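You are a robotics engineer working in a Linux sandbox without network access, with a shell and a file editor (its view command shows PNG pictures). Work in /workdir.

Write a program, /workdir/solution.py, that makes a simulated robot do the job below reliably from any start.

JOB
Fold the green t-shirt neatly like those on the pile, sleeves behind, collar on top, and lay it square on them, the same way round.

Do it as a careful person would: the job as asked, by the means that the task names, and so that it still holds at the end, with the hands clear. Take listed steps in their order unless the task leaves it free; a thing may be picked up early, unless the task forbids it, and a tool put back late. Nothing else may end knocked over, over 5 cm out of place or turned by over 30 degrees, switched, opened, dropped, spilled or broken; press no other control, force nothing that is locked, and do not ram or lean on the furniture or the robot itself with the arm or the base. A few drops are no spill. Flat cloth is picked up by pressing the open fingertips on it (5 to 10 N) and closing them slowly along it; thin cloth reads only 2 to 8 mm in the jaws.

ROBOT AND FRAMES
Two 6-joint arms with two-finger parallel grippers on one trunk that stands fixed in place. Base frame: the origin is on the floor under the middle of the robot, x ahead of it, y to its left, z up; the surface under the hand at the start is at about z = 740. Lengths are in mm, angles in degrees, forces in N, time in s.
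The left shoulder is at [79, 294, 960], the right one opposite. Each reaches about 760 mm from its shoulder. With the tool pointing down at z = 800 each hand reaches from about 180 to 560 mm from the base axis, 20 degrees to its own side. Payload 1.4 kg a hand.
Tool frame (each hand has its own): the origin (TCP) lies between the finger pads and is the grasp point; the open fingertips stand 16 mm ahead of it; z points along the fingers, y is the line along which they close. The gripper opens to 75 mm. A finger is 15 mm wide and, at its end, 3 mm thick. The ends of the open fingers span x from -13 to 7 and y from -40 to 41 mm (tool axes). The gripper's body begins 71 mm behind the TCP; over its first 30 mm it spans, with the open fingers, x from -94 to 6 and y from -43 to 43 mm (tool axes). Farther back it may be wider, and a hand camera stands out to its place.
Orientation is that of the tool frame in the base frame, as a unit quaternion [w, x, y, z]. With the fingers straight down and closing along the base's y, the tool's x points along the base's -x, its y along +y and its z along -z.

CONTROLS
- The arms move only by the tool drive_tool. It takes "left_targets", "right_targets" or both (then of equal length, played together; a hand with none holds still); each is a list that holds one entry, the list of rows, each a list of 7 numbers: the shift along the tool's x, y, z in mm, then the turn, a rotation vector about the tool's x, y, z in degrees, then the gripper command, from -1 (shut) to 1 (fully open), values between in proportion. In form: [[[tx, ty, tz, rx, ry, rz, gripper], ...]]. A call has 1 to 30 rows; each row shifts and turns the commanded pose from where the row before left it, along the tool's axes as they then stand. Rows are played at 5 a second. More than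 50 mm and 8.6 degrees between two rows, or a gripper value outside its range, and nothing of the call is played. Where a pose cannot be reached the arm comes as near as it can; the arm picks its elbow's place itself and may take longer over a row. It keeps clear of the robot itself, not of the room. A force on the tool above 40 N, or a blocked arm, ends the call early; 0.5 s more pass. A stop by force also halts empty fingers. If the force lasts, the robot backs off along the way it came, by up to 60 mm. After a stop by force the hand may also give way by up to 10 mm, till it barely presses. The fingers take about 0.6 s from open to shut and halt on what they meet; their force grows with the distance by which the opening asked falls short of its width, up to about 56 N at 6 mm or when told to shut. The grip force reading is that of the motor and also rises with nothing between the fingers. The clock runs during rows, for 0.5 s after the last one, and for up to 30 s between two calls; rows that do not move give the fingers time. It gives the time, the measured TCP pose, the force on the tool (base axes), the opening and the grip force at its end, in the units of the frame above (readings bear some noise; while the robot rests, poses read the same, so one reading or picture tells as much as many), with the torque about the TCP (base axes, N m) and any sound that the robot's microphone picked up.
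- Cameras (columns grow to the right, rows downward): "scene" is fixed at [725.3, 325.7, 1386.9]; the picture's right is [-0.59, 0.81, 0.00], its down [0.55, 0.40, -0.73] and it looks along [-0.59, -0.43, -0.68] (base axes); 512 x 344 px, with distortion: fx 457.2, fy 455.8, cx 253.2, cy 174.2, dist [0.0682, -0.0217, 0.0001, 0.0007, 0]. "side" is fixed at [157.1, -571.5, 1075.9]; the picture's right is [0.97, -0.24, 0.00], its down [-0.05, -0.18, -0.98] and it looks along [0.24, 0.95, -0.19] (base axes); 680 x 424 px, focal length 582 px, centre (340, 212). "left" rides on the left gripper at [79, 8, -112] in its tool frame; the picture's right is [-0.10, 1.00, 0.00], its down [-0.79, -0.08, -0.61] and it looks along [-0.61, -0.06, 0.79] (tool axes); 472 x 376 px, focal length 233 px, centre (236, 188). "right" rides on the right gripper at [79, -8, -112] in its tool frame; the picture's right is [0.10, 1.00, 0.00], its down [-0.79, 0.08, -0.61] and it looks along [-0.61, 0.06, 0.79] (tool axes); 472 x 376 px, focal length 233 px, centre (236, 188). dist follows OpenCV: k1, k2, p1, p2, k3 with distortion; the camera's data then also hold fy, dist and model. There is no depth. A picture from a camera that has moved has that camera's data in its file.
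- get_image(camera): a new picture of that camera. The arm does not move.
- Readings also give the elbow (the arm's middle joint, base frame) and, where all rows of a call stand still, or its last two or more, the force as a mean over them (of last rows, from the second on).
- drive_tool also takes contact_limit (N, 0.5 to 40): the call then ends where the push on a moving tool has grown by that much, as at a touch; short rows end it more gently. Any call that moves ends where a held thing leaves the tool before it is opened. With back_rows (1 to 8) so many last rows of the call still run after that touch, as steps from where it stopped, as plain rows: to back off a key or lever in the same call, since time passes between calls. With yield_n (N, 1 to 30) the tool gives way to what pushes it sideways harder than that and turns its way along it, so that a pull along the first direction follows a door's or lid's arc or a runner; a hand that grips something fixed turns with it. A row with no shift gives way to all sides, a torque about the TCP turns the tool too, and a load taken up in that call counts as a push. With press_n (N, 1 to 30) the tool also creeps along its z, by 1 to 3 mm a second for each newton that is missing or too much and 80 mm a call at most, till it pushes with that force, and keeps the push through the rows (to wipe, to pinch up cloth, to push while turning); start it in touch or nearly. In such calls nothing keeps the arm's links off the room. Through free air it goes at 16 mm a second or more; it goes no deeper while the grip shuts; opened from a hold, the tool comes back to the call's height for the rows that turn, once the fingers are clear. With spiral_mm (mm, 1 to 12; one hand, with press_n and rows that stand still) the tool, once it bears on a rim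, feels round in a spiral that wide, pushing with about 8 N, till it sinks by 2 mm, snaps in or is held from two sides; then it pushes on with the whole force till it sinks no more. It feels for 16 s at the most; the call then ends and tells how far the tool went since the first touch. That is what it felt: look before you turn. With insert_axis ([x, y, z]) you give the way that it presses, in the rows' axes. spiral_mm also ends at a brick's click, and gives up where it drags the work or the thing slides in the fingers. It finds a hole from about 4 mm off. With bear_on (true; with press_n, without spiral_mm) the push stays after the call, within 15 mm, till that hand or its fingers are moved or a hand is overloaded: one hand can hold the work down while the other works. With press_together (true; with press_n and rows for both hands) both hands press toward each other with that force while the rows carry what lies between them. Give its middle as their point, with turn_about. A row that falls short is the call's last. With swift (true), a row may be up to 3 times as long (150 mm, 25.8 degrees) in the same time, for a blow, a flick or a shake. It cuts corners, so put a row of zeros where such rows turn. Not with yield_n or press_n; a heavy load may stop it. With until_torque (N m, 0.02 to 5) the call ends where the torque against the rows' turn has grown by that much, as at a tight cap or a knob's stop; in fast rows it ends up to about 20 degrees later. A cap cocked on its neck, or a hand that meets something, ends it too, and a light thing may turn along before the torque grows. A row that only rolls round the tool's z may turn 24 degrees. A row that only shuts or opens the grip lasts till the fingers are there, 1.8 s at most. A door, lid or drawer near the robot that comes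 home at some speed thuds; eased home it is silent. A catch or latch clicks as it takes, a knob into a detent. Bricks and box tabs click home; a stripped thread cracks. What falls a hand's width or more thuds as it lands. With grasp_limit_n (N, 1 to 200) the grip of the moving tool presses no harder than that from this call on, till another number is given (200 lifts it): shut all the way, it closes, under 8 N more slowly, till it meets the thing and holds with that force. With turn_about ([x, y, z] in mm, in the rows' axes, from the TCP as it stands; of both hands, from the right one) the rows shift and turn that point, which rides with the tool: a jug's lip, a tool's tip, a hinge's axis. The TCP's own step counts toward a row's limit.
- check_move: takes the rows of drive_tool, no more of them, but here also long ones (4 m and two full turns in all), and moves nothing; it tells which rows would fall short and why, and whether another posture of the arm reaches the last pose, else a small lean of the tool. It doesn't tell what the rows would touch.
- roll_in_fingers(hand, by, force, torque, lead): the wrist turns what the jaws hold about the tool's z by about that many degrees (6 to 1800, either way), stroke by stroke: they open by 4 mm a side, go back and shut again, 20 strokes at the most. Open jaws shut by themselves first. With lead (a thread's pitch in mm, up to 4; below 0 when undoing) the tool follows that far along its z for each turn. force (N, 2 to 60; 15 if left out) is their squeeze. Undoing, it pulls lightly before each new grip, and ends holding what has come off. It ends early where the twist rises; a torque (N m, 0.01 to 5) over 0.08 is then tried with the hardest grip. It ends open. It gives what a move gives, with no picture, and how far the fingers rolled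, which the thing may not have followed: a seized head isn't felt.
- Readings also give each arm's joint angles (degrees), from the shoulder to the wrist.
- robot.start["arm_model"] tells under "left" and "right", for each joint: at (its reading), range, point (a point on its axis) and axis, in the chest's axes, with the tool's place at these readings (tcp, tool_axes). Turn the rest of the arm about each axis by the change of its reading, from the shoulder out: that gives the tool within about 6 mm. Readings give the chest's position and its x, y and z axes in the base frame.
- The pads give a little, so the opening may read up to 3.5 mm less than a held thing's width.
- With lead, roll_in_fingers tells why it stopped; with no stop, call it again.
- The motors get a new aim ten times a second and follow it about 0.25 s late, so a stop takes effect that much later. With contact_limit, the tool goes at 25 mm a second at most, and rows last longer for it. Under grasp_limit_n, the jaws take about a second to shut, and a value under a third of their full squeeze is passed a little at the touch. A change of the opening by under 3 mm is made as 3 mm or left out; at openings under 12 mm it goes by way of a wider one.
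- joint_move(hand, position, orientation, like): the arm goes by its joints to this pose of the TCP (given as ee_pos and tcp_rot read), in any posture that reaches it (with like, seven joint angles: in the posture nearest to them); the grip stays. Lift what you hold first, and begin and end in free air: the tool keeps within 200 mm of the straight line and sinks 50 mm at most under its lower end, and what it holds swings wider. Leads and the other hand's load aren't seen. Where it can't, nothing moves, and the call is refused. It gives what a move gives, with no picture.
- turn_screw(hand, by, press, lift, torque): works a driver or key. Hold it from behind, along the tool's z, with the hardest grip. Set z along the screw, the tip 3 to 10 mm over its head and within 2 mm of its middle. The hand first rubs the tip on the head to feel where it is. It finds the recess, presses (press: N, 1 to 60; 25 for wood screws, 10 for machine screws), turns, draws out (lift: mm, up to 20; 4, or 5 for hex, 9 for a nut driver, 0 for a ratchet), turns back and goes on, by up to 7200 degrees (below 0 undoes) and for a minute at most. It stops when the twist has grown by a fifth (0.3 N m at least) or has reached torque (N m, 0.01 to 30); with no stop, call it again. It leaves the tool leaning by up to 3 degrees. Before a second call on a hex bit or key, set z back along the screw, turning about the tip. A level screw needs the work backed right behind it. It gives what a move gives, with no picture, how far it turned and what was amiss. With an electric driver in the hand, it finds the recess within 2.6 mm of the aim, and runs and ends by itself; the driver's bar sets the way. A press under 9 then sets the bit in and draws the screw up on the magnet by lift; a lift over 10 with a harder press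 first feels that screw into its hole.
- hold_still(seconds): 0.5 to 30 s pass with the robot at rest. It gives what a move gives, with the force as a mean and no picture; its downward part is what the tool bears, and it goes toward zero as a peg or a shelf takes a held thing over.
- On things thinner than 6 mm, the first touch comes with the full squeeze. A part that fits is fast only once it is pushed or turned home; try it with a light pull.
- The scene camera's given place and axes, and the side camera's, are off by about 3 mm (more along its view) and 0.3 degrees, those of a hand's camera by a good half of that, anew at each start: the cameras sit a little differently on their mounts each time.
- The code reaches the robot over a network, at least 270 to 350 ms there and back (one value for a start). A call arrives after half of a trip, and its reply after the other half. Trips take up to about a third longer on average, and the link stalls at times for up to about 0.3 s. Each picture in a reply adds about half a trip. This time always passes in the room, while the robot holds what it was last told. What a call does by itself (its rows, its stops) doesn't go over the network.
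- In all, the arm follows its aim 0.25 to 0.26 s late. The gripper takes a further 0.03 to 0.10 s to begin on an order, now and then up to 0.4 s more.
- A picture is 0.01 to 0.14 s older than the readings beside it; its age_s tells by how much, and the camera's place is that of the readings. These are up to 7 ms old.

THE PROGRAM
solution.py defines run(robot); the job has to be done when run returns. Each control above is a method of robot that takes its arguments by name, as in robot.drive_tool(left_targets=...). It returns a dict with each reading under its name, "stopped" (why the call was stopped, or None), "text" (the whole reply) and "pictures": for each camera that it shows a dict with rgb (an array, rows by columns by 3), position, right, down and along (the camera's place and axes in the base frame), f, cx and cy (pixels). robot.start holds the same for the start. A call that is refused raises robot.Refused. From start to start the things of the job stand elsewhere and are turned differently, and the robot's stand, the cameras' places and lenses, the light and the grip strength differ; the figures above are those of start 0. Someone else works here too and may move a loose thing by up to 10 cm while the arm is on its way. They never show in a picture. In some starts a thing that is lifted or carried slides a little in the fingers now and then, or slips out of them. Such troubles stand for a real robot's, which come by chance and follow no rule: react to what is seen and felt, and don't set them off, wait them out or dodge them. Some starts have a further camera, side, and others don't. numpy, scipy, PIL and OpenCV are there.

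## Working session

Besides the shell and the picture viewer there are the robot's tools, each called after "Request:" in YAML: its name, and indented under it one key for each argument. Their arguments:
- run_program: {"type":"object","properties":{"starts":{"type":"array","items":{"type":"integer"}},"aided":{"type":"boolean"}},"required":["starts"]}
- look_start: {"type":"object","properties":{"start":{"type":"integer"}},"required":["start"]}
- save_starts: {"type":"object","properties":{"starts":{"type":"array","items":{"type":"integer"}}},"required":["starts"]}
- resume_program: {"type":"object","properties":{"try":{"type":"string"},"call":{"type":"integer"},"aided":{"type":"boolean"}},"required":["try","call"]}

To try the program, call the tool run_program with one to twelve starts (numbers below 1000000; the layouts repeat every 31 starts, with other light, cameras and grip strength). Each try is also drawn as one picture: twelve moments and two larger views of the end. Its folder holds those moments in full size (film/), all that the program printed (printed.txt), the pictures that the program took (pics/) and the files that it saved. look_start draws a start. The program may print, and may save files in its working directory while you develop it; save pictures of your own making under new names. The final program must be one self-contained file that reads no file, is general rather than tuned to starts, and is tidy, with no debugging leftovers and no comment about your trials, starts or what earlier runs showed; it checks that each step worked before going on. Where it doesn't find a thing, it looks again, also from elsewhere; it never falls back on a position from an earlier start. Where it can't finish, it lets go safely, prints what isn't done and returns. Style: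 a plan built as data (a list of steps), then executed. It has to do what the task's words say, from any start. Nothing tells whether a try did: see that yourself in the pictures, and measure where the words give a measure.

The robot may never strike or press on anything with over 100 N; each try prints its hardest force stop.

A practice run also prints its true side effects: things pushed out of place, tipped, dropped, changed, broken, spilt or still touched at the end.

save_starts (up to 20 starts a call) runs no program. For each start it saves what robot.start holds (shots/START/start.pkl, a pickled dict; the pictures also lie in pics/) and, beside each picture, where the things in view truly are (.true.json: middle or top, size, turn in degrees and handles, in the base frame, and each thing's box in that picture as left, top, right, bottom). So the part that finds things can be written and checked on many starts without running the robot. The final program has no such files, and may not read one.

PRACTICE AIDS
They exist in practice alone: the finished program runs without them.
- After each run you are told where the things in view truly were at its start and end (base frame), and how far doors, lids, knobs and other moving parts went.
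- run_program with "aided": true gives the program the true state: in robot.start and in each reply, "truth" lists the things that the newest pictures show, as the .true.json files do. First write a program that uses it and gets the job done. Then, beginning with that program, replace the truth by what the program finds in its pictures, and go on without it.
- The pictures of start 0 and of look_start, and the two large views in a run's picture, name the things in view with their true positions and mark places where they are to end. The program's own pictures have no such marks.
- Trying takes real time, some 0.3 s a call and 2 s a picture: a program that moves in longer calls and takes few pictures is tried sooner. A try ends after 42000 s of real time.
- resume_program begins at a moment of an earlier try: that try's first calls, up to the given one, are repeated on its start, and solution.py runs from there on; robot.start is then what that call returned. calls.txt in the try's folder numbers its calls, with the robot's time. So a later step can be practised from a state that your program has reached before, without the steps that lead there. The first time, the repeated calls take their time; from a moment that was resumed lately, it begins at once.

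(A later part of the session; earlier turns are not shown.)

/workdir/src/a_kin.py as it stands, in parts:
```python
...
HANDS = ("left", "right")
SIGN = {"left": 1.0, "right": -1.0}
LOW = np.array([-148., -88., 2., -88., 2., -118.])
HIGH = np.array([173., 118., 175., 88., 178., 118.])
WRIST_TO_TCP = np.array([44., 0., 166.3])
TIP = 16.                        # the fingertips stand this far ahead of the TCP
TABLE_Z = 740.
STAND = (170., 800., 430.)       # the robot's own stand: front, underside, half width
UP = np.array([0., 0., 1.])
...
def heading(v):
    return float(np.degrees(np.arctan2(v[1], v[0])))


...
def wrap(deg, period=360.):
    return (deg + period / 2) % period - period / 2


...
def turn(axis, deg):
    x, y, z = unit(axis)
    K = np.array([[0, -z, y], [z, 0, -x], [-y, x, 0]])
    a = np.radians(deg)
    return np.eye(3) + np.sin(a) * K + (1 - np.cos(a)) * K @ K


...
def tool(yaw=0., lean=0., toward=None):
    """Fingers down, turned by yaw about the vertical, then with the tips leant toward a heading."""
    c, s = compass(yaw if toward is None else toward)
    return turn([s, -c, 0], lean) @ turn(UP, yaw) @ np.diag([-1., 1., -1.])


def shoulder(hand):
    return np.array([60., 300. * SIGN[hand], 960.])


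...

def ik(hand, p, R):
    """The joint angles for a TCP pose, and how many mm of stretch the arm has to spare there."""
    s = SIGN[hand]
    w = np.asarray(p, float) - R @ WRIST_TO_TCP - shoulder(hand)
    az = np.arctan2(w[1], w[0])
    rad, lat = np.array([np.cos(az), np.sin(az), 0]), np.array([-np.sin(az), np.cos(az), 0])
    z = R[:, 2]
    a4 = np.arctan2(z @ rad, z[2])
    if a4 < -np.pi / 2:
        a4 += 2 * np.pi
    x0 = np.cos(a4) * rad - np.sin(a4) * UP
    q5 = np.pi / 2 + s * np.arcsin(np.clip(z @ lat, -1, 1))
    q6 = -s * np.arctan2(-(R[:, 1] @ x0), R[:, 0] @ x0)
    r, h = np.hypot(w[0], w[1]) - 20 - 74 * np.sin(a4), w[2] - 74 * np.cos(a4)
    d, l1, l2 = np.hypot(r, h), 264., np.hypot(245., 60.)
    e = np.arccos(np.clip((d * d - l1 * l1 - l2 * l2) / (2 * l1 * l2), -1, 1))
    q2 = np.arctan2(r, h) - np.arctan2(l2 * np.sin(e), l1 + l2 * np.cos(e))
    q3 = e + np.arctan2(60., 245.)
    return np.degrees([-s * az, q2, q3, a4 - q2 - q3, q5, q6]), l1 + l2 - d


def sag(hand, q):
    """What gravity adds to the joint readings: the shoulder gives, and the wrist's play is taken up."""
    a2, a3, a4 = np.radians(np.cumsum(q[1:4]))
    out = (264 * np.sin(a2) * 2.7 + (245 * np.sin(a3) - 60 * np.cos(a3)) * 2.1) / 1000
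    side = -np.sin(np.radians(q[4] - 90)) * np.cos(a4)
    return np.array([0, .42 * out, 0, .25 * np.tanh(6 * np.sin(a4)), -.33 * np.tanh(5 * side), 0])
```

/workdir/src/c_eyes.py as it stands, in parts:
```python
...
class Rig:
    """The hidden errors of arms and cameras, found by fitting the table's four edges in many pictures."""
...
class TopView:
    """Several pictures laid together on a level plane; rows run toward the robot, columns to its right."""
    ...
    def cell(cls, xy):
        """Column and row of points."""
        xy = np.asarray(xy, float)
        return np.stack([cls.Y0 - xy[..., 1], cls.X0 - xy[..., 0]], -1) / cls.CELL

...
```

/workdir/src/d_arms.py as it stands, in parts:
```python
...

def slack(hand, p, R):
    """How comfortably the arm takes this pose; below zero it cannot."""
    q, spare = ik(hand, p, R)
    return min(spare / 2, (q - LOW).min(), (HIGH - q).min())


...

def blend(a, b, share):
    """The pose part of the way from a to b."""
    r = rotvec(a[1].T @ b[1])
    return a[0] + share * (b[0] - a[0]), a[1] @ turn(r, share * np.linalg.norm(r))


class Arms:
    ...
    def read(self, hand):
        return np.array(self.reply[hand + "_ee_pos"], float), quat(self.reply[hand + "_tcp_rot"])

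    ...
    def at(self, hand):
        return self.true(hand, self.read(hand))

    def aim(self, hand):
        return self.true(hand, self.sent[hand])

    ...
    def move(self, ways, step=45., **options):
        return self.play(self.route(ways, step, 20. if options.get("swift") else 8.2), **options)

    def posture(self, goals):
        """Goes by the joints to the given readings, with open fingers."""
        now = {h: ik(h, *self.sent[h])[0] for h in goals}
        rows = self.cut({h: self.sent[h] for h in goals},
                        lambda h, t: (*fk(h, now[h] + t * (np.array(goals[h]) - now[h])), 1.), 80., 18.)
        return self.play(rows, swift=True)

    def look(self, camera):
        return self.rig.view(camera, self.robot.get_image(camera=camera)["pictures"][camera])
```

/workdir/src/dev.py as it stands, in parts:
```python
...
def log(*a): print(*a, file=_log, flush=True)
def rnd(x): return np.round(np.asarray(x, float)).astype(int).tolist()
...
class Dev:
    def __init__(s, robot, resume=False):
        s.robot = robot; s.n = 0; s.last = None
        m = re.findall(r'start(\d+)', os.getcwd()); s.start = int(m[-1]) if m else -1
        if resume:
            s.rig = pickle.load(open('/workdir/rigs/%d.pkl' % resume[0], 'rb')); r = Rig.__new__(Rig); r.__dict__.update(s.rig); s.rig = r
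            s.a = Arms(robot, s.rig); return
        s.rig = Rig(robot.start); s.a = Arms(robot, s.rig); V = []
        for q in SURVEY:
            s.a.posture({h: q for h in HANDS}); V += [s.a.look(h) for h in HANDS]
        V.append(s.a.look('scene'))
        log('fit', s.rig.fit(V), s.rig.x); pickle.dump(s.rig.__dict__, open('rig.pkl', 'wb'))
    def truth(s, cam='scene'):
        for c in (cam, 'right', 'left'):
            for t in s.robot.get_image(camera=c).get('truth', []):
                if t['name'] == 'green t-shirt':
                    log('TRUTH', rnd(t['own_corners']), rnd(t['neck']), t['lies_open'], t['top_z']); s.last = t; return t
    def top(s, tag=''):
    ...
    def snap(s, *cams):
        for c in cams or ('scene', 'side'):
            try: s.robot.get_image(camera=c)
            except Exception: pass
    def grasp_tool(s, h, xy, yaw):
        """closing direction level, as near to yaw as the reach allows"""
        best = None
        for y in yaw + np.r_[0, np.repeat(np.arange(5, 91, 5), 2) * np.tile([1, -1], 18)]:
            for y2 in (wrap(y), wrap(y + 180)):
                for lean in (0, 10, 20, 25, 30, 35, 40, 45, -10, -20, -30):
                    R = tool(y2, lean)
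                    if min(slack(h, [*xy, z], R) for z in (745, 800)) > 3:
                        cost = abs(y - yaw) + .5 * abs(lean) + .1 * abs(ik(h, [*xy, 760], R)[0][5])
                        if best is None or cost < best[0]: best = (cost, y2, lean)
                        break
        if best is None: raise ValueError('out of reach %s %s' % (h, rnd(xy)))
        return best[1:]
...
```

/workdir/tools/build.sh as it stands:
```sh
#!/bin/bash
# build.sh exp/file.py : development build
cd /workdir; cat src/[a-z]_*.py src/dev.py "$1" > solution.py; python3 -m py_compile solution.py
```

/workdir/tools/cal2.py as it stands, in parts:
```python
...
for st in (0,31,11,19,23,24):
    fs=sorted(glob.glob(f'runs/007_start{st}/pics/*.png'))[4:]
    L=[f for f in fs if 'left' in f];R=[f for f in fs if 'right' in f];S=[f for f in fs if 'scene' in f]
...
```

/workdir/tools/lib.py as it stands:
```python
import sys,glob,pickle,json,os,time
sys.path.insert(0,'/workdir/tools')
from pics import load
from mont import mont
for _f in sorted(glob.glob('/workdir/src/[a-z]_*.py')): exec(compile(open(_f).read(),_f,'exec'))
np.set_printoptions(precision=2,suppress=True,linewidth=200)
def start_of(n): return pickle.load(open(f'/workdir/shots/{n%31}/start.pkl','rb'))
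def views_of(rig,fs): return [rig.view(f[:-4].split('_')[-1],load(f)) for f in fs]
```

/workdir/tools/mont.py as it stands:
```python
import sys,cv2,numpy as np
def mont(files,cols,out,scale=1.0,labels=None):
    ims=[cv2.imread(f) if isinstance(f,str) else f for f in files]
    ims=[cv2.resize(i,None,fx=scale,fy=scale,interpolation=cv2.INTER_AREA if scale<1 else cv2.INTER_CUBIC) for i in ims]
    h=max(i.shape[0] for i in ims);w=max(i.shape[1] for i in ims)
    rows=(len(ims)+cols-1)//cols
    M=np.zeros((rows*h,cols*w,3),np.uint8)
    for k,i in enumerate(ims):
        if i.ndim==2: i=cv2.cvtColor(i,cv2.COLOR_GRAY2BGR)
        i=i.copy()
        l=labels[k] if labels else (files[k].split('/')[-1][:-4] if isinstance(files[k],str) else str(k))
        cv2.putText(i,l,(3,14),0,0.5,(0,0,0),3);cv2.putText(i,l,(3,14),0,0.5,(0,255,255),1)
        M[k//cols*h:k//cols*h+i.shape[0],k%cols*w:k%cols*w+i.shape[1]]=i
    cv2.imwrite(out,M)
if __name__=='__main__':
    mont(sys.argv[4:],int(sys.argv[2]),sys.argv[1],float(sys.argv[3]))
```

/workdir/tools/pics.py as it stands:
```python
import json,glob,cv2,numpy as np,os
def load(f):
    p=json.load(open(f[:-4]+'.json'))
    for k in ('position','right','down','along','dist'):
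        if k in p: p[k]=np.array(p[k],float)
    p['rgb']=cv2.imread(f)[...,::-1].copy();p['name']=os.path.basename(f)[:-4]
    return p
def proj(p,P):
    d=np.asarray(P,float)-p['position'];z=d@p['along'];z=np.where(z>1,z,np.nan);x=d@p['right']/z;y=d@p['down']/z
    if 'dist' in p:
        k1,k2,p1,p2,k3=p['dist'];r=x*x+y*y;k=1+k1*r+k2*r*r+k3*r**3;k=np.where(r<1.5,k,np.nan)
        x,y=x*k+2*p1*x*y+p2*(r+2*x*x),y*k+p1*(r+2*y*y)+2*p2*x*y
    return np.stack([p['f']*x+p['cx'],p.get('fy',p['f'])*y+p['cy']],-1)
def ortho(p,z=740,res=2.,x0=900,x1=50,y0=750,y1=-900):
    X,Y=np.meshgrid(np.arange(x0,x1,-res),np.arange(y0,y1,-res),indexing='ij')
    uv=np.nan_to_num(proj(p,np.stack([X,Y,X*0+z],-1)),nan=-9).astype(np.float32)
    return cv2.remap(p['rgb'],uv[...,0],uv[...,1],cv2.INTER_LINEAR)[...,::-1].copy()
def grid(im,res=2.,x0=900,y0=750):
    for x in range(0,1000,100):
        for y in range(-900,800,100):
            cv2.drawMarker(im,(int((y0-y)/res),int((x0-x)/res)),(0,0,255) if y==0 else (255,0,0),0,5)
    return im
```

```bash
cd /workdir
python3 - <<'E'
s=open('/workdir/src/a_kin.py').read()
i=s.index('def ik(');j=s.index('def sag(')
s=s[:i]+'''def ik(hand, p, R):
    """The joint angles for a TCP pose (or many sets of axes), and the mm of stretch that the arm has to spare."""
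    s = SIGN[hand]
    w = np.asarray(p, float) - R @ WRIST_TO_TCP - shoulder(hand)
    az = np.arctan2(w[..., 1], w[..., 0])
    c, n = np.cos(az)[..., None], np.sin(az)[..., None]
    rad, lat, up = c * R[..., 0, :] + n * R[..., 1, :], c * R[..., 1, :] - n * R[..., 0, :], R[..., 2, :]
    a4 = (np.arctan2(rad[..., 2], up[..., 2]) + np.pi / 2) % (2 * np.pi) - np.pi / 2
    x0 = np.cos(a4)[..., None] * rad - np.sin(a4)[..., None] * up
    q5 = np.pi / 2 + s * np.arcsin(np.clip(lat[..., 2], -1, 1))
    q6 = -s * np.arctan2(-x0[..., 1], x0[..., 0])
    r, h = np.hypot(w[..., 0], w[..., 1]) - 20 - 74 * np.sin(a4), w[..., 2] - 74 * np.cos(a4)
    d, l1, l2 = np.hypot(r, h), 264., np.hypot(245., 60.)
    e = np.arccos(np.clip((d * d - l1 * l1 - l2 * l2) / (2 * l1 * l2), -1, 1))
    q2 = np.arctan2(r, h) - np.arctan2(l2 * np.sin(e), l1 + l2 * np.cos(e))
    q3 = e + np.arctan2(60., 245.)
    return np.degrees(np.stack([-s * az, q2, q3, a4 - q2 - q3, q5, q6], -1)), l1 + l2 - d


'''+s[j:]
open('/workdir/src/a_kin.py','w').write(s)
s=open('/workdir/src/d_arms.py').read()
i=s.index('def slack(');j=s.index('def blend(')
s=s[:i]+'''# Outer points of the gripper's body and camera (tool axes), and the leans that a carrying hand may take.
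BODY = np.array([(100, 0, -112), (85, 0, -90), (-94, 50, -71), (-94, -50, -71), (6, 50, -71), (6, -50, -71),
                 (-44, 70, -110), (-44, -70, -110), (-90, 0, -200), (0, 0, -240)], float)
LEANS = np.array([(a, b, 0) for a in np.arange(-96, 97, 8.) for b in np.arange(-96, 97, 8.) if np.hypot(a, b) < 97])
LEANING = Rot.from_rotvec(LEANS, degrees=True).as_matrix()


def slack(hand, p, R):
    """How comfortably the arm takes this pose, clear of table and stand; below zero it cannot."""
    q, spare = ik(hand, p, R)
    wrist = np.asarray(p, float) - R @ WRIST_TO_TCP - shoulder(hand)
    body = np.asarray(p, float) + BODY @ np.swapaxes(R, -1, -2)
    over_stand = np.maximum(body[..., 0] - STAND[0], body[..., 2] - STAND[1] - 55)
    room = np.minimum(body[..., 2] - TABLE_Z, over_stand).min(-1) - 10
    return np.min([spare / 2, (q - LOW).min(-1), (HIGH - q).min(-1), 110 - np.abs(q[..., 0]), room / 2,
                   np.hypot(wrist[..., 0], wrist[..., 1]) / 4 - 20], axis=0)


def steer(hand, R, points, yaws):
    """Tool axes along a path: as upright and as steady as the arm's reach allows."""
    last, cost, trail = R[None], np.zeros(1), []
    for p, yaw in zip(points, yaws):
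        for give in (0, 20, -20, 45, -45, 90, -90):
            tools = LEANING @ tool(yaw + give)
            ease = slack(hand, p, tools)
            if ease.max() > 1:
                break
        else:
            tools = LEANING @ tool(yaw)
            ease = slack(hand, p, tools)
        swing = np.degrees(np.arccos(np.clip((tools.reshape(-1, 9) @ last.reshape(-1, 9).T - 1) / 2, -1, 1)))
        total = cost + swing ** 2 / 8
        trail.append((tools, total.argmin(1)))
        cost = total.min(1) + np.linalg.norm(LEANS, axis=1) / 3 + 4 * np.clip(6 - ease, 0, None) ** 2
        last = tools
    k, axes = int(cost.argmin()), []
    for tools, before in trail[::-1]:
        axes.append(tools[k])
        k = before[k]
    return axes[::-1]


def yaw_of(R):
    """The tool's turn about the vertical, its lean taken out."""
    upright = turn(np.cross(R[:, 2], -UP), np.degrees(np.arccos(np.clip(-R[2, 2], -1, 1)))) @ R
    return heading(-upright[:, 0])


'''+s[j:]
s=s.replace('''    def posture(self''','''    def carry(self, tracks, step=45., grip=None, **options):
        """tracks: for each hand equally many places (x, y, z), each with a new yaw as a fourth number if it turns."""
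        marks = {}
        for h, track in tracks.items():
            p, R = self.aim(h)
            out = heading(p - shoulder(h))
            marks[h] = [np.r_[p, out + wrap(yaw_of(R) - out)]]
            for w in track:
                marks[h].append(np.r_[w, marks[h][-1][3]][:4])
        legs = np.max([np.linalg.norm(np.diff(m, axis=0) * [1, 1, 1, step / 8], axis=1) for m in marks.values()], 0)
        counts = np.ceil(legs / (2 * step) + 1e-6).astype(int)
        ways = {}
        for h, m in marks.items():
            fine = np.vstack([np.linspace(a, b, n + 1)[1:] for a, b, n in zip(m, m[1:], counts)])
            ways[h] = [(w[:3], R, grip) for w, R in zip(fine, steer(h, self.aim(h)[1], fine[:, :3], fine[:, 3]))]
        return self.move(ways, step * 1.05, **options)

    def posture(self''')
open('/workdir/src/d_arms.py','w').write(s)
s=open('/workdir/src/dev.py').read()
i=s.index('    def grasp_tool(s')
s=s[:i]+'''    def grasp_tool(s, h, xy, yaw, z=TABLE_Z, stiff=1.):
        """closing direction level, as near to yaw as the reach allows"""
        out = heading(np.r_[xy, 0] - shoulder(h))
        C = [(y, l) for y in out + np.arange(-110, 111, 5.) for l in np.arange(-30, 51, 5.)]
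        R = np.array([tool(*c) for c in C]); y, l = np.array(C).T
        ease = np.min([slack(h, np.array([*xy, z + dz]) - TIP * R[:, :, 2], R) for dz in (-3, 45)], 0)
        cost = stiff * np.abs(wrap(y - yaw, 180)) + .7 * np.abs(l) + .15 * np.abs(y - out) + 8 * np.clip(4 - ease, 0, None) + 1e3 * (ease < 0)
        if cost.min() > 1e3: raise ValueError('out of reach %s %s' % (h, rnd(xy)))
        return C[int(cost.argmin())]
    def pinch(s, T, depth=10, open_=.6, z=TABLE_Z, pics=True, rows=7, high=100):
        P = {}; s.yaw = getattr(s, 'yaw', {})
        for h, (xy, yaw) in T.items():
            y, lean = s.grasp_tool(h, xy, yaw, z); R = tool(y, lean); s.yaw[h] = y
            P[h] = (np.array([*xy, z]) - TIP * R[:, 2], R); log('pinch', h, rnd(xy), 'asked', int(yaw), 'yaw', int(y), 'lean', lean)
        s.a.move({h: [(p + UP * high, steer(h, R, [p + UP * high], [s.yaw[h]])[0], open_)] for h, (p, R) in P.items()}, 75, swift=True)
        s.a.move({h: [(p + UP * 45, R, open_), (p + UP * 10, R, open_), (p - UP * depth, R, open_)] for h, (p, R) in P.items()})
        if pics: s.snap(*T)
        for k in range(3):
            gs = np.r_[np.linspace(min(s.a.grip[h] for h in T), -1, rows + 1)[1:], -1] if k == 0 else [-1, -1]
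            if s.a.move({h: [(p - UP * depth, R @ turn(UP, .25 * (-1) ** i), g) for i, g in enumerate(gs)] for h, (p, R) in P.items()}): break
        if pics: s.snap(*T)
    def carry(s, W, step=45., **kw): return s.a.carry(W, step, **kw)
    def release(s, hands, up=70, g=-.2):
        s.a.move({h: [(s.a.aim(h)[0] + UP * k, s.a.aim(h)[1], g) for k in (1.5, 3, 6, up)] for h in hands})
    def corners(s):
        t = s.truth(); return [np.array(p[:2]) for p in t['own_corners']] + [np.array(t['neck'][:2])]
    def stretch(s, mid, along, D0, D1, step=35):
        """along: unit vector from the right hand to the left"""
        for D in range(D0, D1, step):
            s.carry({h: [np.array(mid) + SIGN[h] * D / 2 * np.array(along)] for h in HANDS})
            got = np.linalg.norm(s.a.at('left')[0] - s.a.at('right')[0])
            if D - got > 24: break
        log('D', D, got); return got
'''
open('/workdir/src/dev.py','w').write(s)
E
cat > exp/e4.py <<'E'
@guarded
def run(robot):
    WALL[0]=1500
    d=Dev(robot);v=d.start//31;a=d.a
    H1,H2,S1,S2,N=d.corners();yc=130
    def both(path,D,tilt=0,**k): return d.carry({h:[(w[0],yc+SIGN[h]*D/2,w[1]) for w in path] for h in HANDS},**k)
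    d.pinch({'left':[((550,205),19),((518,250),60),(S2+[-5,-3],0),(S2+[-5,-3],0)][v]})
    p=a.aim('left')[0]
    d.carry({'left':[(p[0],p[1],830),(500,280,950)]});d.snap()
    H1,H2,S1,S2,N=d.corners();a.look('right')
    d.pinch({'right':(H1+[12,0],20)})
    d.carry({'left':[(480,310,980),(400,yc+190,1050,0)],'right':[(*a.aim('right')[0][:2],850),(400,yc-190,1050,0)]})
    D=d.stretch((400,yc,1050),(0,1,0),470 if v<2 else 440,640)+5;d.snap();d.truth()
    if v<2:
        both([(330,1280),(200,1280)],D);d.snap();d.truth()
        both([(185,1190),(330,1080),(560,880),(690,775)],D)
    else:
        c=D*np.cos(np.radians(20))/2;dz=D*np.sin(np.radians(20))
        def tilted(path): d.carry({'left':[(x,yc+c,z) for x,z,_,_ in path],'right':[(x,yc-c,z) for _,_,x,z in path]})
        if v==2:
            tilted([(330,1200,330,1200+dz),(200,1200,200,1200+dz)]);d.snap();d.truth()
            tilted([(260,1130,260,1130+dz),(480,950,480,950+dz),(690,775,690,775+dz)])
        else:
            tilted([(500,1160,500,1160+dz),(600,1130,570,1130+dz)]);d.snap();d.truth()
            tilted([(660,1080,620,1080+dz),(450,920,450,920+dz),(240,775,240,775+dz)])
        d.snap();d.carry({'right':[a.aim('right')[0]-[0,D-2*c,dz]]})
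    d.snap();d.release(HANDS);d.top()
E
tools/build.sh exp/e4.py; timeout 500 python3 tools/dry.py 0 31 62 93; cut -c1-200 /tmp/dry/x_start0/log.txt | tail -n +12;  grep -h -E "SLACK|Error" /tmp/dry/x_start{31,62,93}/log.txt | cut -c1-200
```

```text
np.array([*xy, z + dz]) - TIP * R[:, :, 2], R) for dz in (-3, 45)], 0)
                   ~~~~~^^^^^^^^^^^^^^^^^^^^^^^^^^^^^^^^^^^^^^^^^^^^^^^^^^
  File "solution.py", line 359, in slack
    body = np.asarray(p, float) + BODY @ np.swapaxes(R, -1, -2)
           ~~~~~~~~~~~~~~~~~~~~~^~~~~~~~~~~~~~~~~~~~~~~~~~~~~~~
ValueError: operands could not be broadcast together with shapes (765,3) (765,10,3) 

0 sim 15 cpu 0.1 0 slack
np.array([*xy, z + dz]) - TIP * R[:, :, 2], R) for dz in (-3, 45)], 0)
                   ~~~~~^^^^^^^^^^^^^^^^^^^^^^^^^^^^^^^^^^^^^^^^^^^^^^^^^^
  File "solution.py", line 359, in slack
    body = np.asarray(p, float) + BODY @ np.swapaxes(R, -1, -2)
           ~~~~~~~~~~~~~~~~~~~~~^~~~~~~~~~~~~~~~~~~~~~~~~~~~~~~
ValueError: operands could not be broadcast together with shapes (765,3) (765,10,3) 

31 sim 15 cpu 0.1 0 slack
np.array([*xy, z + dz]) - TIP * R[:, :, 2], R) for dz in (-3, 45)], 0)
                   ~~~~~^^^^^^^^^^^^^^^^^^^^^^^^^^^^^^^^^^^^^^^^^^^^^^^^^^
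  File "solution.py", line 359, in slack
    body = np.asarray(p, float) + BODY @ np.swapaxes(R, -1, -2)
           ~~~~~~~~~~~~~~~~~~~~~^~~~~~~~~~~~~~~~~~~~~~~~~~~~~~~
ValueError: operands could not be broadcast together with shapes (765,3) (765,10,3) 

62 sim 15 cpu 0.1 0 slack
np.array([*xy, z + dz]) - TIP * R[:, :, 2], R) for dz in (-3, 45)], 0)
                   ~~~~~^^^^^^^^^^^^^^^^^^^^^^^^^^^^^^^^^^^^^^^^^^^^^^^^^^
  File "solution.py", line 359, in slack
    body = np.asarray(p, float) + BODY @ np.swapaxes(R, -1, -2)
           ~~~~~~~~~~~~~~~~~~~~~^~~~~~~~~~~~~~~~~~~~~~~~~~~~~~~
ValueError: operands could not be broadcast together with shapes (765,3) (765,10,3) 

93 sim 15 cpu 0.1 0 slack
    0.     0.     0.     0.     0.     0.     0. ]
TRUTH [[334, 193, 741], [448, 83, 745], [302, 122, 744], [417, 260, 741]] [537, 116, 741] 0.24 818.0
Traceback (most recent call last):
  File "solution.py", line 530, in run
    try: f(robot)
         ~^^^^^^^
  File "solution.py", line 625, in run
    d.pinch({'left':[((550,205),19),((518,250),60),(S2+[-5,-3],0),(S2+[-5,-3],0)][v]})
    ~~~~~~~^^^^^^^^^^^^^^^^^^^^^^^^^^^^^^^^^^^^^^^^^^^^^^^^^^^^^^^^^^^^^^^^^^^^^^^^^^^
  File "solution.py", line 598, in pinch
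    y, lean = s.grasp_tool(h, xy, yaw, z); R = tool(y, lean); s.yaw[h] = y
              ~~~~~~~~~~~~^^^^^^^^^^^^^^^
  File "solution.py", line 591, in grasp_tool
    ease = np.min([slack(h, np.array([*xy, z + dz]) - TIP * R[:, :, 2], R) for dz in (-3, 45)], 0)
                   ~~~~~^^^^^^^^^^^^^^^^^^^^^^^^^^^^^^^^^^^^^^^^^^^^^^^^^^
  File "solution.py", line 359, in slack
    body = np.asarray(p, float) + BODY @ np.swapaxes(R, -1, -2)
           ~~~~~~~~~~~~~~~~~~~~~^~~~~~~~~~~~~~~~~~~~~~~~~~~~~~~
ValueError: operands could not be broadcast together with shapes (765,3) (765,10,3) 

wall 0
ValueError: operands could not be broadcast together with shapes (765,3) (765,10,3) 
ValueError: operands could not be broadcast together with shapes (765,3) (765,10,3) 
ValueError: operands could not be broadcast together with shapes (765,3) (765,10,3) 
```

```bash
cd /workdir; sed -i 's/body = np.asarray(p, float) + BODY/body = np.asarray(p, float)[..., None, :] + BODY/' src/d_arms.py; tools/build.sh exp/e4.py; timeout 500 python3 tools/dry.py 0 31 62 93; cut -c1-200 /tmp/dry/x_start0/log.txt | tail -n +13 | sed 's/err \[0, 0, 0\] F \[[^]]*\]//g';  grep -h -E "SLACK|Error" /tmp/dry/x_start{31,62,93}/log.txt | cut -c1-200
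```

```text
0 sim 52 cpu 0.9 0 slack
31 sim 52 cpu 0.8 0 slack
62 sim 55 cpu 0.8 0 slack
93 sim 55 cpu 0.8 0 slack
TRUTH [[334, 193, 741], [448, 83, 745], [302, 122, 744], [417, 260, 741]] [537, 116, 741] 0.24 818.0
pinch left [550, 205] asked 19 yaw 19 lean 5.0
 17.0s real   0 rows 5 [''] | l [549, 205, 856] lean 7  gap 60.0
 18.6s real   0 rows 4 [''] | l [549, 205, 746] lean 4  gap 60.0
 21.0s real   0 rows 8 [''] | l [549, 205, 746] lean 4  gap 6.0
 23.0s real   0 rows 6 [''] | l [500, 280, 950] lean 7  gap 6.0
TRUTH [[334, 193, 741], [448, 83, 745], [302, 122, 744], [417, 260, 741]] [537, 116, 741] 0.24 818.0
pinch right [346, 193] asked 20 yaw 19 lean 25.0
 25.0s real   0 rows 6 [''] | r [340, 191, 855] lean 28  gap 60.0
 26.6s real   0 rows 4 [''] | r [340, 191, 745] lean 24  gap 60.0
 29.0s real   0 rows 8 [''] | r [340, 191, 745] lean 24  gap 6.0
 32.2s real   0 rows 12 [''] | l [400, 320, 1050] lean 15  gap 6.0 | r [400, -60, 1050] lean 22  gap 6.0
 33.2s real   0 rows 1 [''] | l [400, 365, 1050] lean 15  gap 6.0 | r [400, -105, 1050] lean 22  gap 6.0
 34.2s real   0 rows 1 [''] | l [400, 383, 1050] lean 15  gap 6.0 | r [400, -123, 1050] lean 22  gap 6.0
 35.2s real   0 rows 1 [''] | l [400, 400, 1050] lean 15  gap 6.0 | r [400, -140, 1050] lean 22  gap 6.0
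 36.2s real   0 rows 1 [''] | l [400, 418, 1050] lean 15  gap 6.0 | r [400, -158, 1050] lean 22  gap 6.0
 37.2s real   0 rows 1 [''] | l [400, 435, 1050] lean 15  gap 6.0 | r [400, -175, 1050] lean 22  gap 6.0
D 610 610.0113005337421
TRUTH [[334, 193, 741], [448, 83, 745], [302, 122, 744], [417, 260, 741]] [537, 116, 741] 0.24 818.0
 40.8s real   0 rows 14 [''] | l [200, 438, 1280] lean 78  gap 6.0 | r [200, -178, 1280] lean 82  gap 6.0
TRUTH [[334, 193, 741], [448, 83, 745], [302, 122, 744], [417, 260, 741]] [537, 116, 741] 0.24 818.0
 46.0s real   0 rows 22 [''] | l [690, 438, 775] lean 51  gap 6.0 | r [690, -178, 775] lean 46  gap 6.0
 47.8s real   0 rows 5 [''] | l [690, 438, 845] lean 51  gap 30.0 | r [690, -178, 845] lean 46  gap 30.0
 49.8s real   0 rows 6 [''] | l [400, 270, 1090] lean 16  gap 75.0 | r [399, -250, 1094] lean 15  gap 75.0
 51.0s real   0 rows 2 [''] | l [393, 203, 1116] lean 24  gap 75.0 | r [392, -198, 1120] lean 26  gap 75.0
 52.2s real   0 rows 2 [''] | l [384, 100, 1113] lean 23  gap 75.0 | r [384, -100, 1113] lean 23  gap 75.0
TRUTH [[334, 193, 741], [448, 83, 745], [302, 122, 744], [417, 260, 741]] [537, 116, 741] 0.24 818.0
wall 0
```

Request:
run_program:
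  starts: [0,31,62,93]
  aided: true

```text
start 0: the program ran to its end; ended at 78 s after 73 calls; force stops 0; side effects: none; picture: runs/011_start0/film.png
truly, at the start (base frame, mm): green t-shirt middle [424.0, 78.0, 761.0], its own corners (two of the hem, then the upper outer ends) [[334.0, 193.0, 741.0], [448.0, 83.0, 745.0], [302.0, 122.0, 744.0], [417.0, 260.0, 741.0]], the middle of its top edge [537.0, 116.0, 741.0], 24% lying open
truly, at the end (base frame, mm): green t-shirt middle [505.0, 183.0, 745.0], its own corners (two of the hem, then the upper outer ends) [[671.0, -112.0, 759.0], [305.0, -175.0, 751.0], [185.0, 377.0, 736.0], [568.0, 375.0, 759.0]], the middle of its top edge [539.0, 426.0, 767.0], 79% lying open

start 31: the program ran to its end; ended at 78 s after 73 calls; force stops 0; side effects: shop tee on the floor; picture: runs/011_start31/film.png
truly, at the start (base frame, mm): green t-shirt middle [424.0, 78.0, 761.0], its own corners (two of the hem, then the upper outer ends) [[334.0, 193.0, 741.0], [448.0, 83.0, 745.0], [302.0, 122.0, 744.0], [417.0, 260.0, 741.0]], the middle of its top edge [537.0, 116.0, 741.0], 24% lying open
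truly, at the end (base frame, mm): green t-shirt middle [131.0, 260.0, 37.0], its own corners (two of the hem, then the upper outer ends) [[-23.0, 226.0, 48.0], [234.0, 61.0, 66.0], [69.0, 390.0, 31.0], [137.0, 268.0, 1.0]], the middle of its top edge [127.0, 455.0, 6.0], 21% lying open

start 62: the program ran to its end; ended at 84 s after 74 calls; force stops 0; side effects: none; picture: runs/011_start62/film.png
truly, at the start (base frame, mm): green t-shirt middle [424.0, 78.0, 761.0], its own corners (two of the hem, then the upper outer ends) [[334.0, 193.0, 741.0], [448.0, 83.0, 745.0], [302.0, 122.0, 744.0], [417.0, 260.0, 741.0]], the middle of its top edge [537.0, 116.0, 741.0], 24% lying open
truly, at the end (base frame, mm): green t-shirt middle [525.0, 157.0, 750.0], its own corners (two of the hem, then the upper outer ends) [[757.0, -95.0, 778.0], [439.0, 81.0, 746.0], [221.0, 159.0, 744.0], [695.0, 350.0, 761.0]], the middle of its top edge [436.0, 401.0, 742.0], 63% lying open

start 93: the program ran to its end; ended at 78 s after 74 calls; force stops 0; side effects: none; picture: runs/011_start93/film.png
truly, at the start (base frame, mm): green t-shirt middle [424.0, 78.0, 761.0], its own corners (two of the hem, then the upper outer ends) [[334.0, 194.0, 741.0], [448.0, 84.0, 745.0], [302.0, 122.0, 744.0], [417.0, 260.0, 741.0]], the middle of its top edge [537.0, 116.0, 741.0], 24% lying open
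truly, at the end (base frame, mm): green t-shirt middle [402.0, 142.0, 749.0], its own corners (two of the hem, then the upper outer ends) [[218.0, -77.0, 787.0], [447.0, -61.0, 741.0], [385.0, 151.0, 741.0], [238.0, 352.0, 755.0]], the middle of its top edge [576.0, 373.0, 744.0], 54% lying open
```

```bash
cd /workdir; cat > tools/tops.py <<'E'
"""tops.py cols scale files: crops of top views into v/a.png"""
import cv2,numpy as np,sys,re
cols,k=int(sys.argv[1]),float(sys.argv[2]);ims=[]
for f in sys.argv[3:]:
    im=cv2.imread(f)
    if im is None: continue
    im=cv2.resize(im[80:440,60:int(__import__('os').environ.get('R',540))],None,fx=k,fy=k,interpolation=cv2.INTER_CUBIC)
    cv2.putText(im,re.sub(r'runs/|start|\.png|top','',f),(5,20),0,.6,(0,0,0),2);ims.append(im)
while len(ims)%cols: ims.append(ims[0]*0)
cv2.imwrite('/workdir/v/a.png',np.vstack([np.hstack(ims[i:i+cols]) for i in range(0,len(ims),cols)]))
E
python3 tools/tops.py 2 1.3 runs/011_start{0,31,62,93}/top00.png; tail -n +14 runs/011_start0/log.txt | cut -c1-200; for s in 31 62 93; do echo == $s; grep -E "TRUTH|^D |wall|stopped|reach" runs/011_start$s/log.txt | cut -c1-150; done
```

```text
pinch left [550, 205] asked 19 yaw 19 lean 5.0
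 29.4s real   1 rows 5  | l [543, 202, 859] lean 7 err [-5, -2, 3] F [-15, 2, -3] gap 60.0
 31.0s real  26 rows 4  | l [554, 204, 761] lean 6 err [5, -1, 15] F [4, -1, 4] gap 60.0
 33.9s real  86 rows 8  | l [553, 206, 760] lean 5 err [4, 1, 14] F [-3, 0, 4] gap 3.6
 36.5s real  80 rows 6  | l [498, 278, 939] lean 6 err [-2, -2, -11] F [-9, -1, -4] gap 3.6
TRUTH [[321, 201, 741], [447, 108, 745], [297, 122, 744], [493, 301, 807]] [488, 208, 762] 0.22 952.0
pinch right [333, 201] asked 20 yaw 21 lean 25.0
 40.4s real  79 rows 6  | r [327, 195, 854] lean 28 err [0, -3, -1] F [-6, -11, -1] gap 60.0
 42.0s real  49 rows 4  | r [332, 200, 763] lean 26 err [5, 2, 19] F [-3, -6, 5] gap 60.0
 44.9s real  91 rows 8  | r [334, 201, 763] lean 26 err [7, 2, 19] F [-3, -10, 4] gap 6.5
 48.7s real 106 rows 12  | l [405, 318, 1046] lean 15 err [5, -2, -4] F [5, 1, 2] gap 3.6 | r [402, -59, 1039] lean 21 err [2, 1, -12] F [4, 2, 0] gap 6.1
 49.8s real  24 rows 1  | l [400, 362, 1049] lean 16 err [0, -2, -1] F [-8, -3, -7] gap 3.6 | r [402, -103, 1046] lean 21 err [2, 2, -5] F [6, 4, 4] gap 6.1
 51.4s real  36 rows 1  | l [399, 378, 1048] lean 15 err [-1, -4, -2] F [-4, -3, -5] gap 3.6 | r [401, -120, 1046] lean 22 err [1, 3, -4] F [4, 3, 2] gap 4.2
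 52.4s real  22 rows 1  | l [399, 393, 1049] lean 15 err [-1, -7, -1] F [-2, -3, -2] gap 3.8 | r [401, -134, 1047] lean 22 err [1, 6, -3] F [4, 2, 3] gap 4.2
 53.5s real  17 rows 1  | l [398, 404, 1049] lean 15 err [-2, -14, -1] F [-10, -7, -8] gap 3.8 | r [401, -145, 1049] lean 23 err [0, 13, -1] F [4, 5, 4] gap 4.2
D 575 548.3339228978188
TRUTH [[380, -131, 1035], [289, 81, 742], [253, 121, 745], [341, 370, 914]] [328, 346, 878] 0.27 1061.0
 59.5s real  55 rows 19  | l [200, 406, 1282] lean 87 err [0, -1, 2] F [2, -1, -6] gap 3.4 | r [204, -147, 1278] lean 64 err [4, 0, -2] F [0, 4, -2] gap 4.2
TRUTH [[187, -127, 1265], [152, -157, 883], [243, 370, 760], [190, 383, 1145]] [185, 391, 1106] 0.12 1294.0
 66.7s real  96 rows 24  | l [687, 406, 777] lean 35 err [-2, -1, 2] F [-15, -2, 1] gap 3.4 | r [683, -139, 778] lean 42 err [-7, 8, 3] F [-15, -2, 2] gap 4.0
 69.4s real  50 rows 5  | l [687, 407, 827] lean 34 err [-3, 0, -18] F [-3, 0, -2] gap 30.4 | r [685, -144, 828] lean 41 err [-5, 2, -17] F [2, 2, -2] gap 30.0
 71.4s real   8 rows 6  | l [411, 268, 1097] lean 18 err [5, 3, 2] F [4, 2, 4] gap 75.0 | r [400, -252, 1095] lean 15 err [4, 3, 2] F [4, 0, 4] gap 74.7
 73.6s real   1 rows 2  | l [400, 200, 1123] lean 26 err [3, 2, 0] F [5, 2, 6] gap 75.0 | r [391, -202, 1115] lean 24 err [2, 0, -2] F [1, 0, 0] gap 74.7
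 75.7s real   1 rows 2  | l [383, 97, 1119] lean 25 err [-3, 2, 0] F [-2, 1, -2] gap 75.0 | r [383, -105, 1112] lean 22 err [0, -1, 1] F [-7, -2, -5] gap 74.7
TRUTH [[671, -112, 759], [305, -175, 751], [185, 377, 736], [568, 375, 759]] [539, 426, 767] 0.79 782.0
wall 1033
== 31
TRUTH [[334, 193, 741], [448, 83, 745], [302, 122, 744], [417, 260, 741]] [537, 116, 741] 0.24 818.0
TRUTH [[334, 194, 741], [448, 84, 745], [302, 122, 744], [499, 290, 850]] [530, 140, 743] 0.23 949.0
D 575 545.4343510895635
TRUTH [[385, -121, 1034], [334, 147, 755], [243, 90, 745], [359, 395, 956]] [335, 354, 802] 0.25 1052.0
 62.0s real  48 rows 14 ['left hand out of reach, approached as far as the arm can: row 14 (row 14: joint 5 at its end (1 is at the shou'] | l [217, 3
TRUTH [[189, -117, 1270], [145, -19, 878], [213, 265, 741], [193, 416, 1214]] [220, 460, 1036] 0.11 1290.0
 64.8s real  16 rows 24 ['left hand out of reach, approached as far as the arm can: row 1 (row 1: joint 5 at its end (1 is at the should'] | l [217, 3
TRUTH [[-23, 226, 48], [234, 61, 66], [69, 390, 31], [137, 268, 1]] [127, 455, 6] 0.21 113.0
wall 1148
== 62
TRUTH [[334, 193, 741], [448, 83, 745], [302, 122, 744], [417, 260, 741]] [537, 116, 741] 0.24 818.0
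TRUTH [[333, 202, 741], [450, 94, 745], [304, 130, 744], [498, 282, 942]] [536, 124, 741] 0.22 970.0
D 475 440.13206018649583
TRUTH [[380, -70, 1027], [394, 185, 748], [276, 146, 744], [400, 355, 1042]] [443, 287, 754] 0.2 1070.0
TRUTH [[193, -40, 1319], [219, 67, 959], [217, 152, 743], [223, 353, 1221]] [239, 386, 929] 0.11 1354.0
TRUTH [[757, -95, 778], [439, 81, 746], [221, 159, 744], [695, 350, 761]] [436, 401, 742] 0.63 788.0
wall 1264
== 93
TRUTH [[334, 194, 741], [448, 84, 745], [302, 122, 744], [417, 260, 741]] [537, 116, 741] 0.24 818.0
TRUTH [[334, 201, 741], [450, 94, 745], [304, 130, 744], [499, 283, 942]] [536, 123, 741] 0.22 968.0
D 475 440.3495327232813
TRUTH [[375, -79, 1033], [390, 187, 747], [276, 143, 744], [401, 356, 1041]] [439, 293, 754] 0.2 1068.0
TRUTH [[553, -48, 1256], [531, -71, 888], [390, 152, 743], [601, 341, 1137]] [636, 352, 842] 0.18 1290.0
TRUTH [[218, -77, 787], [447, -61, 741], [385, 151, 741], [238, 352, 755]] [576, 373, 744] 0.54 787.0
wall 1163
```

View /workdir/v/a.png

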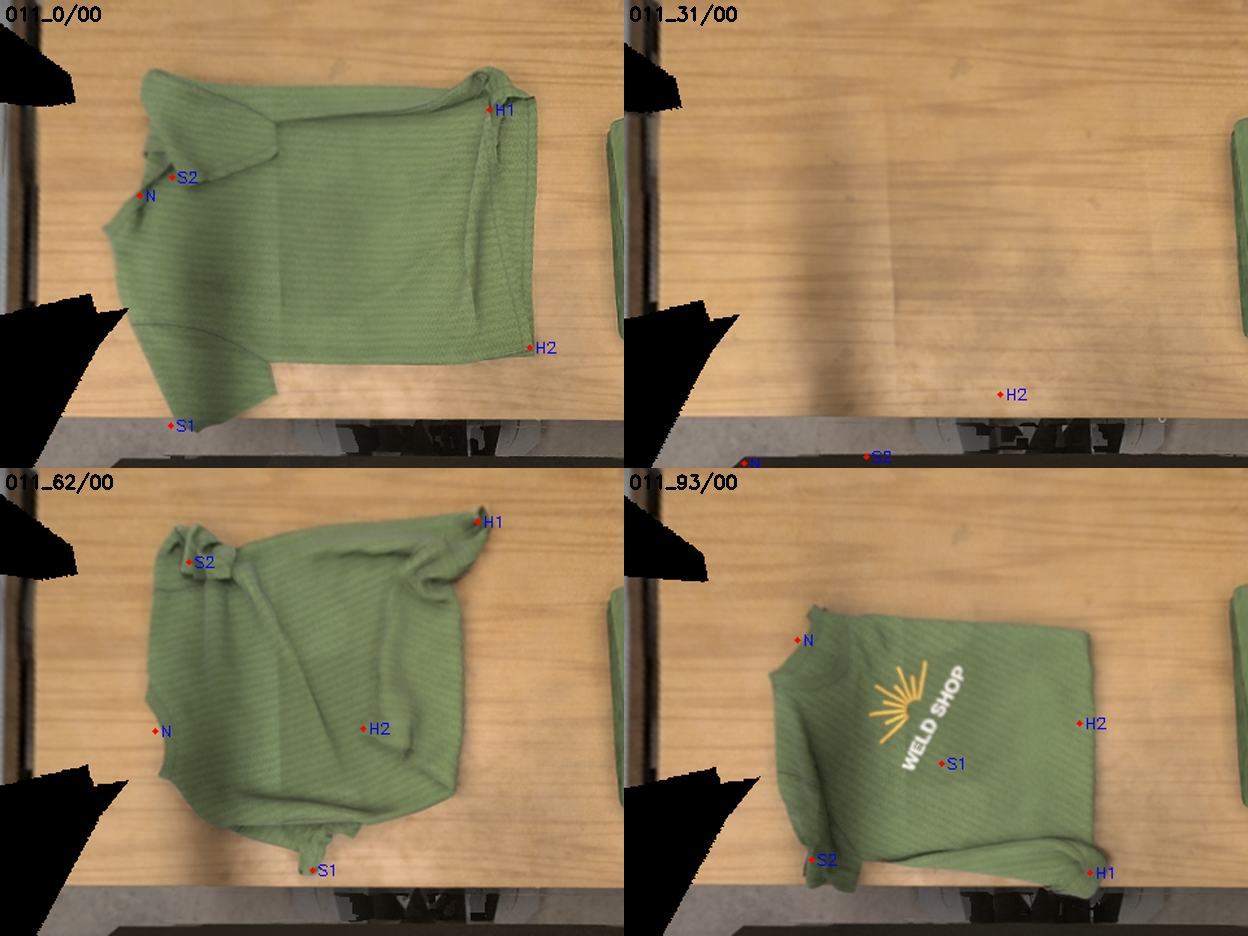

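```bash
cd /workdir; cat > tools/zoom.py <<'E'
"""zoom.py run_dir first_pic last_pic [x1 x0 y1 y0 [mm/px]] : sharp top view from the hand pictures, with a grid"""
exec(open('/workdir/tools/lib.py').read())
import re
d=sys.argv[1];n=int(re.findall(r'start(\d+)',d)[0]);rig=Rig(start_of(n));rig.__dict__.update(pickle.load(open(d+'/rig.pkl','rb')))
fs=[f for f in sorted(glob.glob(d+'/pics/*.png')) if f.endswith(('left.png','right.png'))]
a,b=int(sys.argv[2]),int(sys.argv[3]);fs=fs[a:b or None]
x1,x0,y1,y0=map(float,sys.argv[4:8]) if len(sys.argv)>7 else (800,140,560,-260)
c=float(sys.argv[8]) if len(sys.argv)>8 else .7
TopView.CELL=c;TopView.X0=x1;TopView.Y0=y1;TopView.SHAPE=(int((x1-x0)/c),int((y1-y0)/c))
tv=TopView(views_of(rig,fs),rig.table,z=float(os.environ.get('Z',745)));im=cv2.convertScaleAbs(tv.rgb[...,::-1],alpha=1.35,beta=-25)
for x in range(0,1000,100):
    for y in range(-800,800,100):
        p=np.int32(tv.cell([x,y]));cv2.drawMarker(im,p,(255,0,0),0,7)
        if x==200: cv2.putText(im,str(y),p+[3,14],0,.45,(255,0,0))
    cv2.putText(im,str(x),(2,int(tv.cell([x,0])[1])),0,.45,(255,0,0))
cv2.imwrite('/workdir/v/a.png',im)
E
python3 tools/zoom.py runs/011_start0 -7 0
```

```text
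(no output)
```

View /workdir/v/a.png

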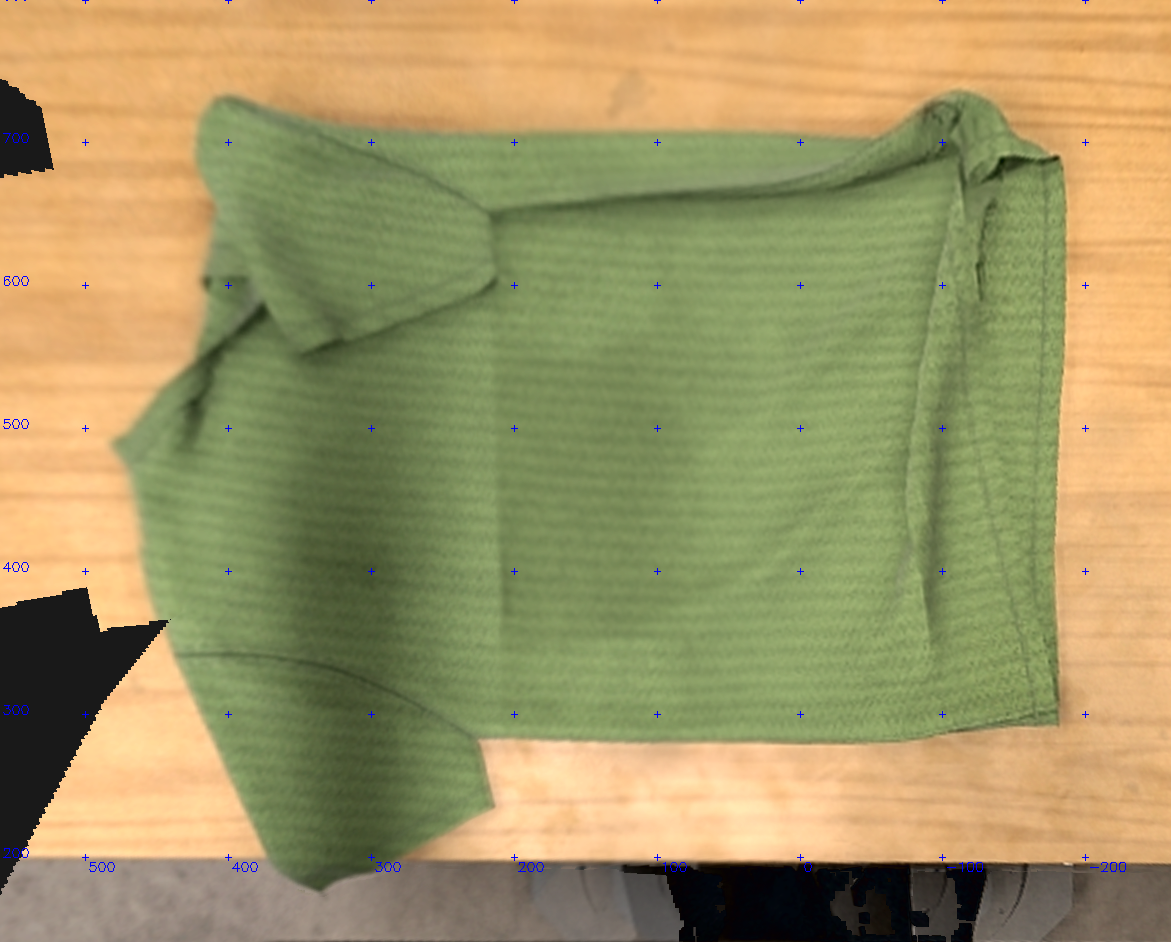

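```bash
cd /workdir
ls runs/011_start0/pics/*.png | tail -n +24 | xargs -n1 basename | tr '\n' ' '; python3 tools/mont.py v/a.png 3 0.9 $(ls runs/011_start0/pics/*.png | tail -n +27 | grep -v side | head -9)
```

```text
034_right.png 035_scene.png 036_scene.png 039_left.png 042_left.png 044_scene.png 045_side.png 046_scene.png 047_right.png 050_right.png 053_right.png 060_scene.png 061_side.png 062_scene.png 064_scene.png 065_side.png 066_scene.png 069_scene.png 070_side.png 073_left.png 074_right.png 077_left.png 078_right.png 080_left.png 081_right.png 082_left.png 
```

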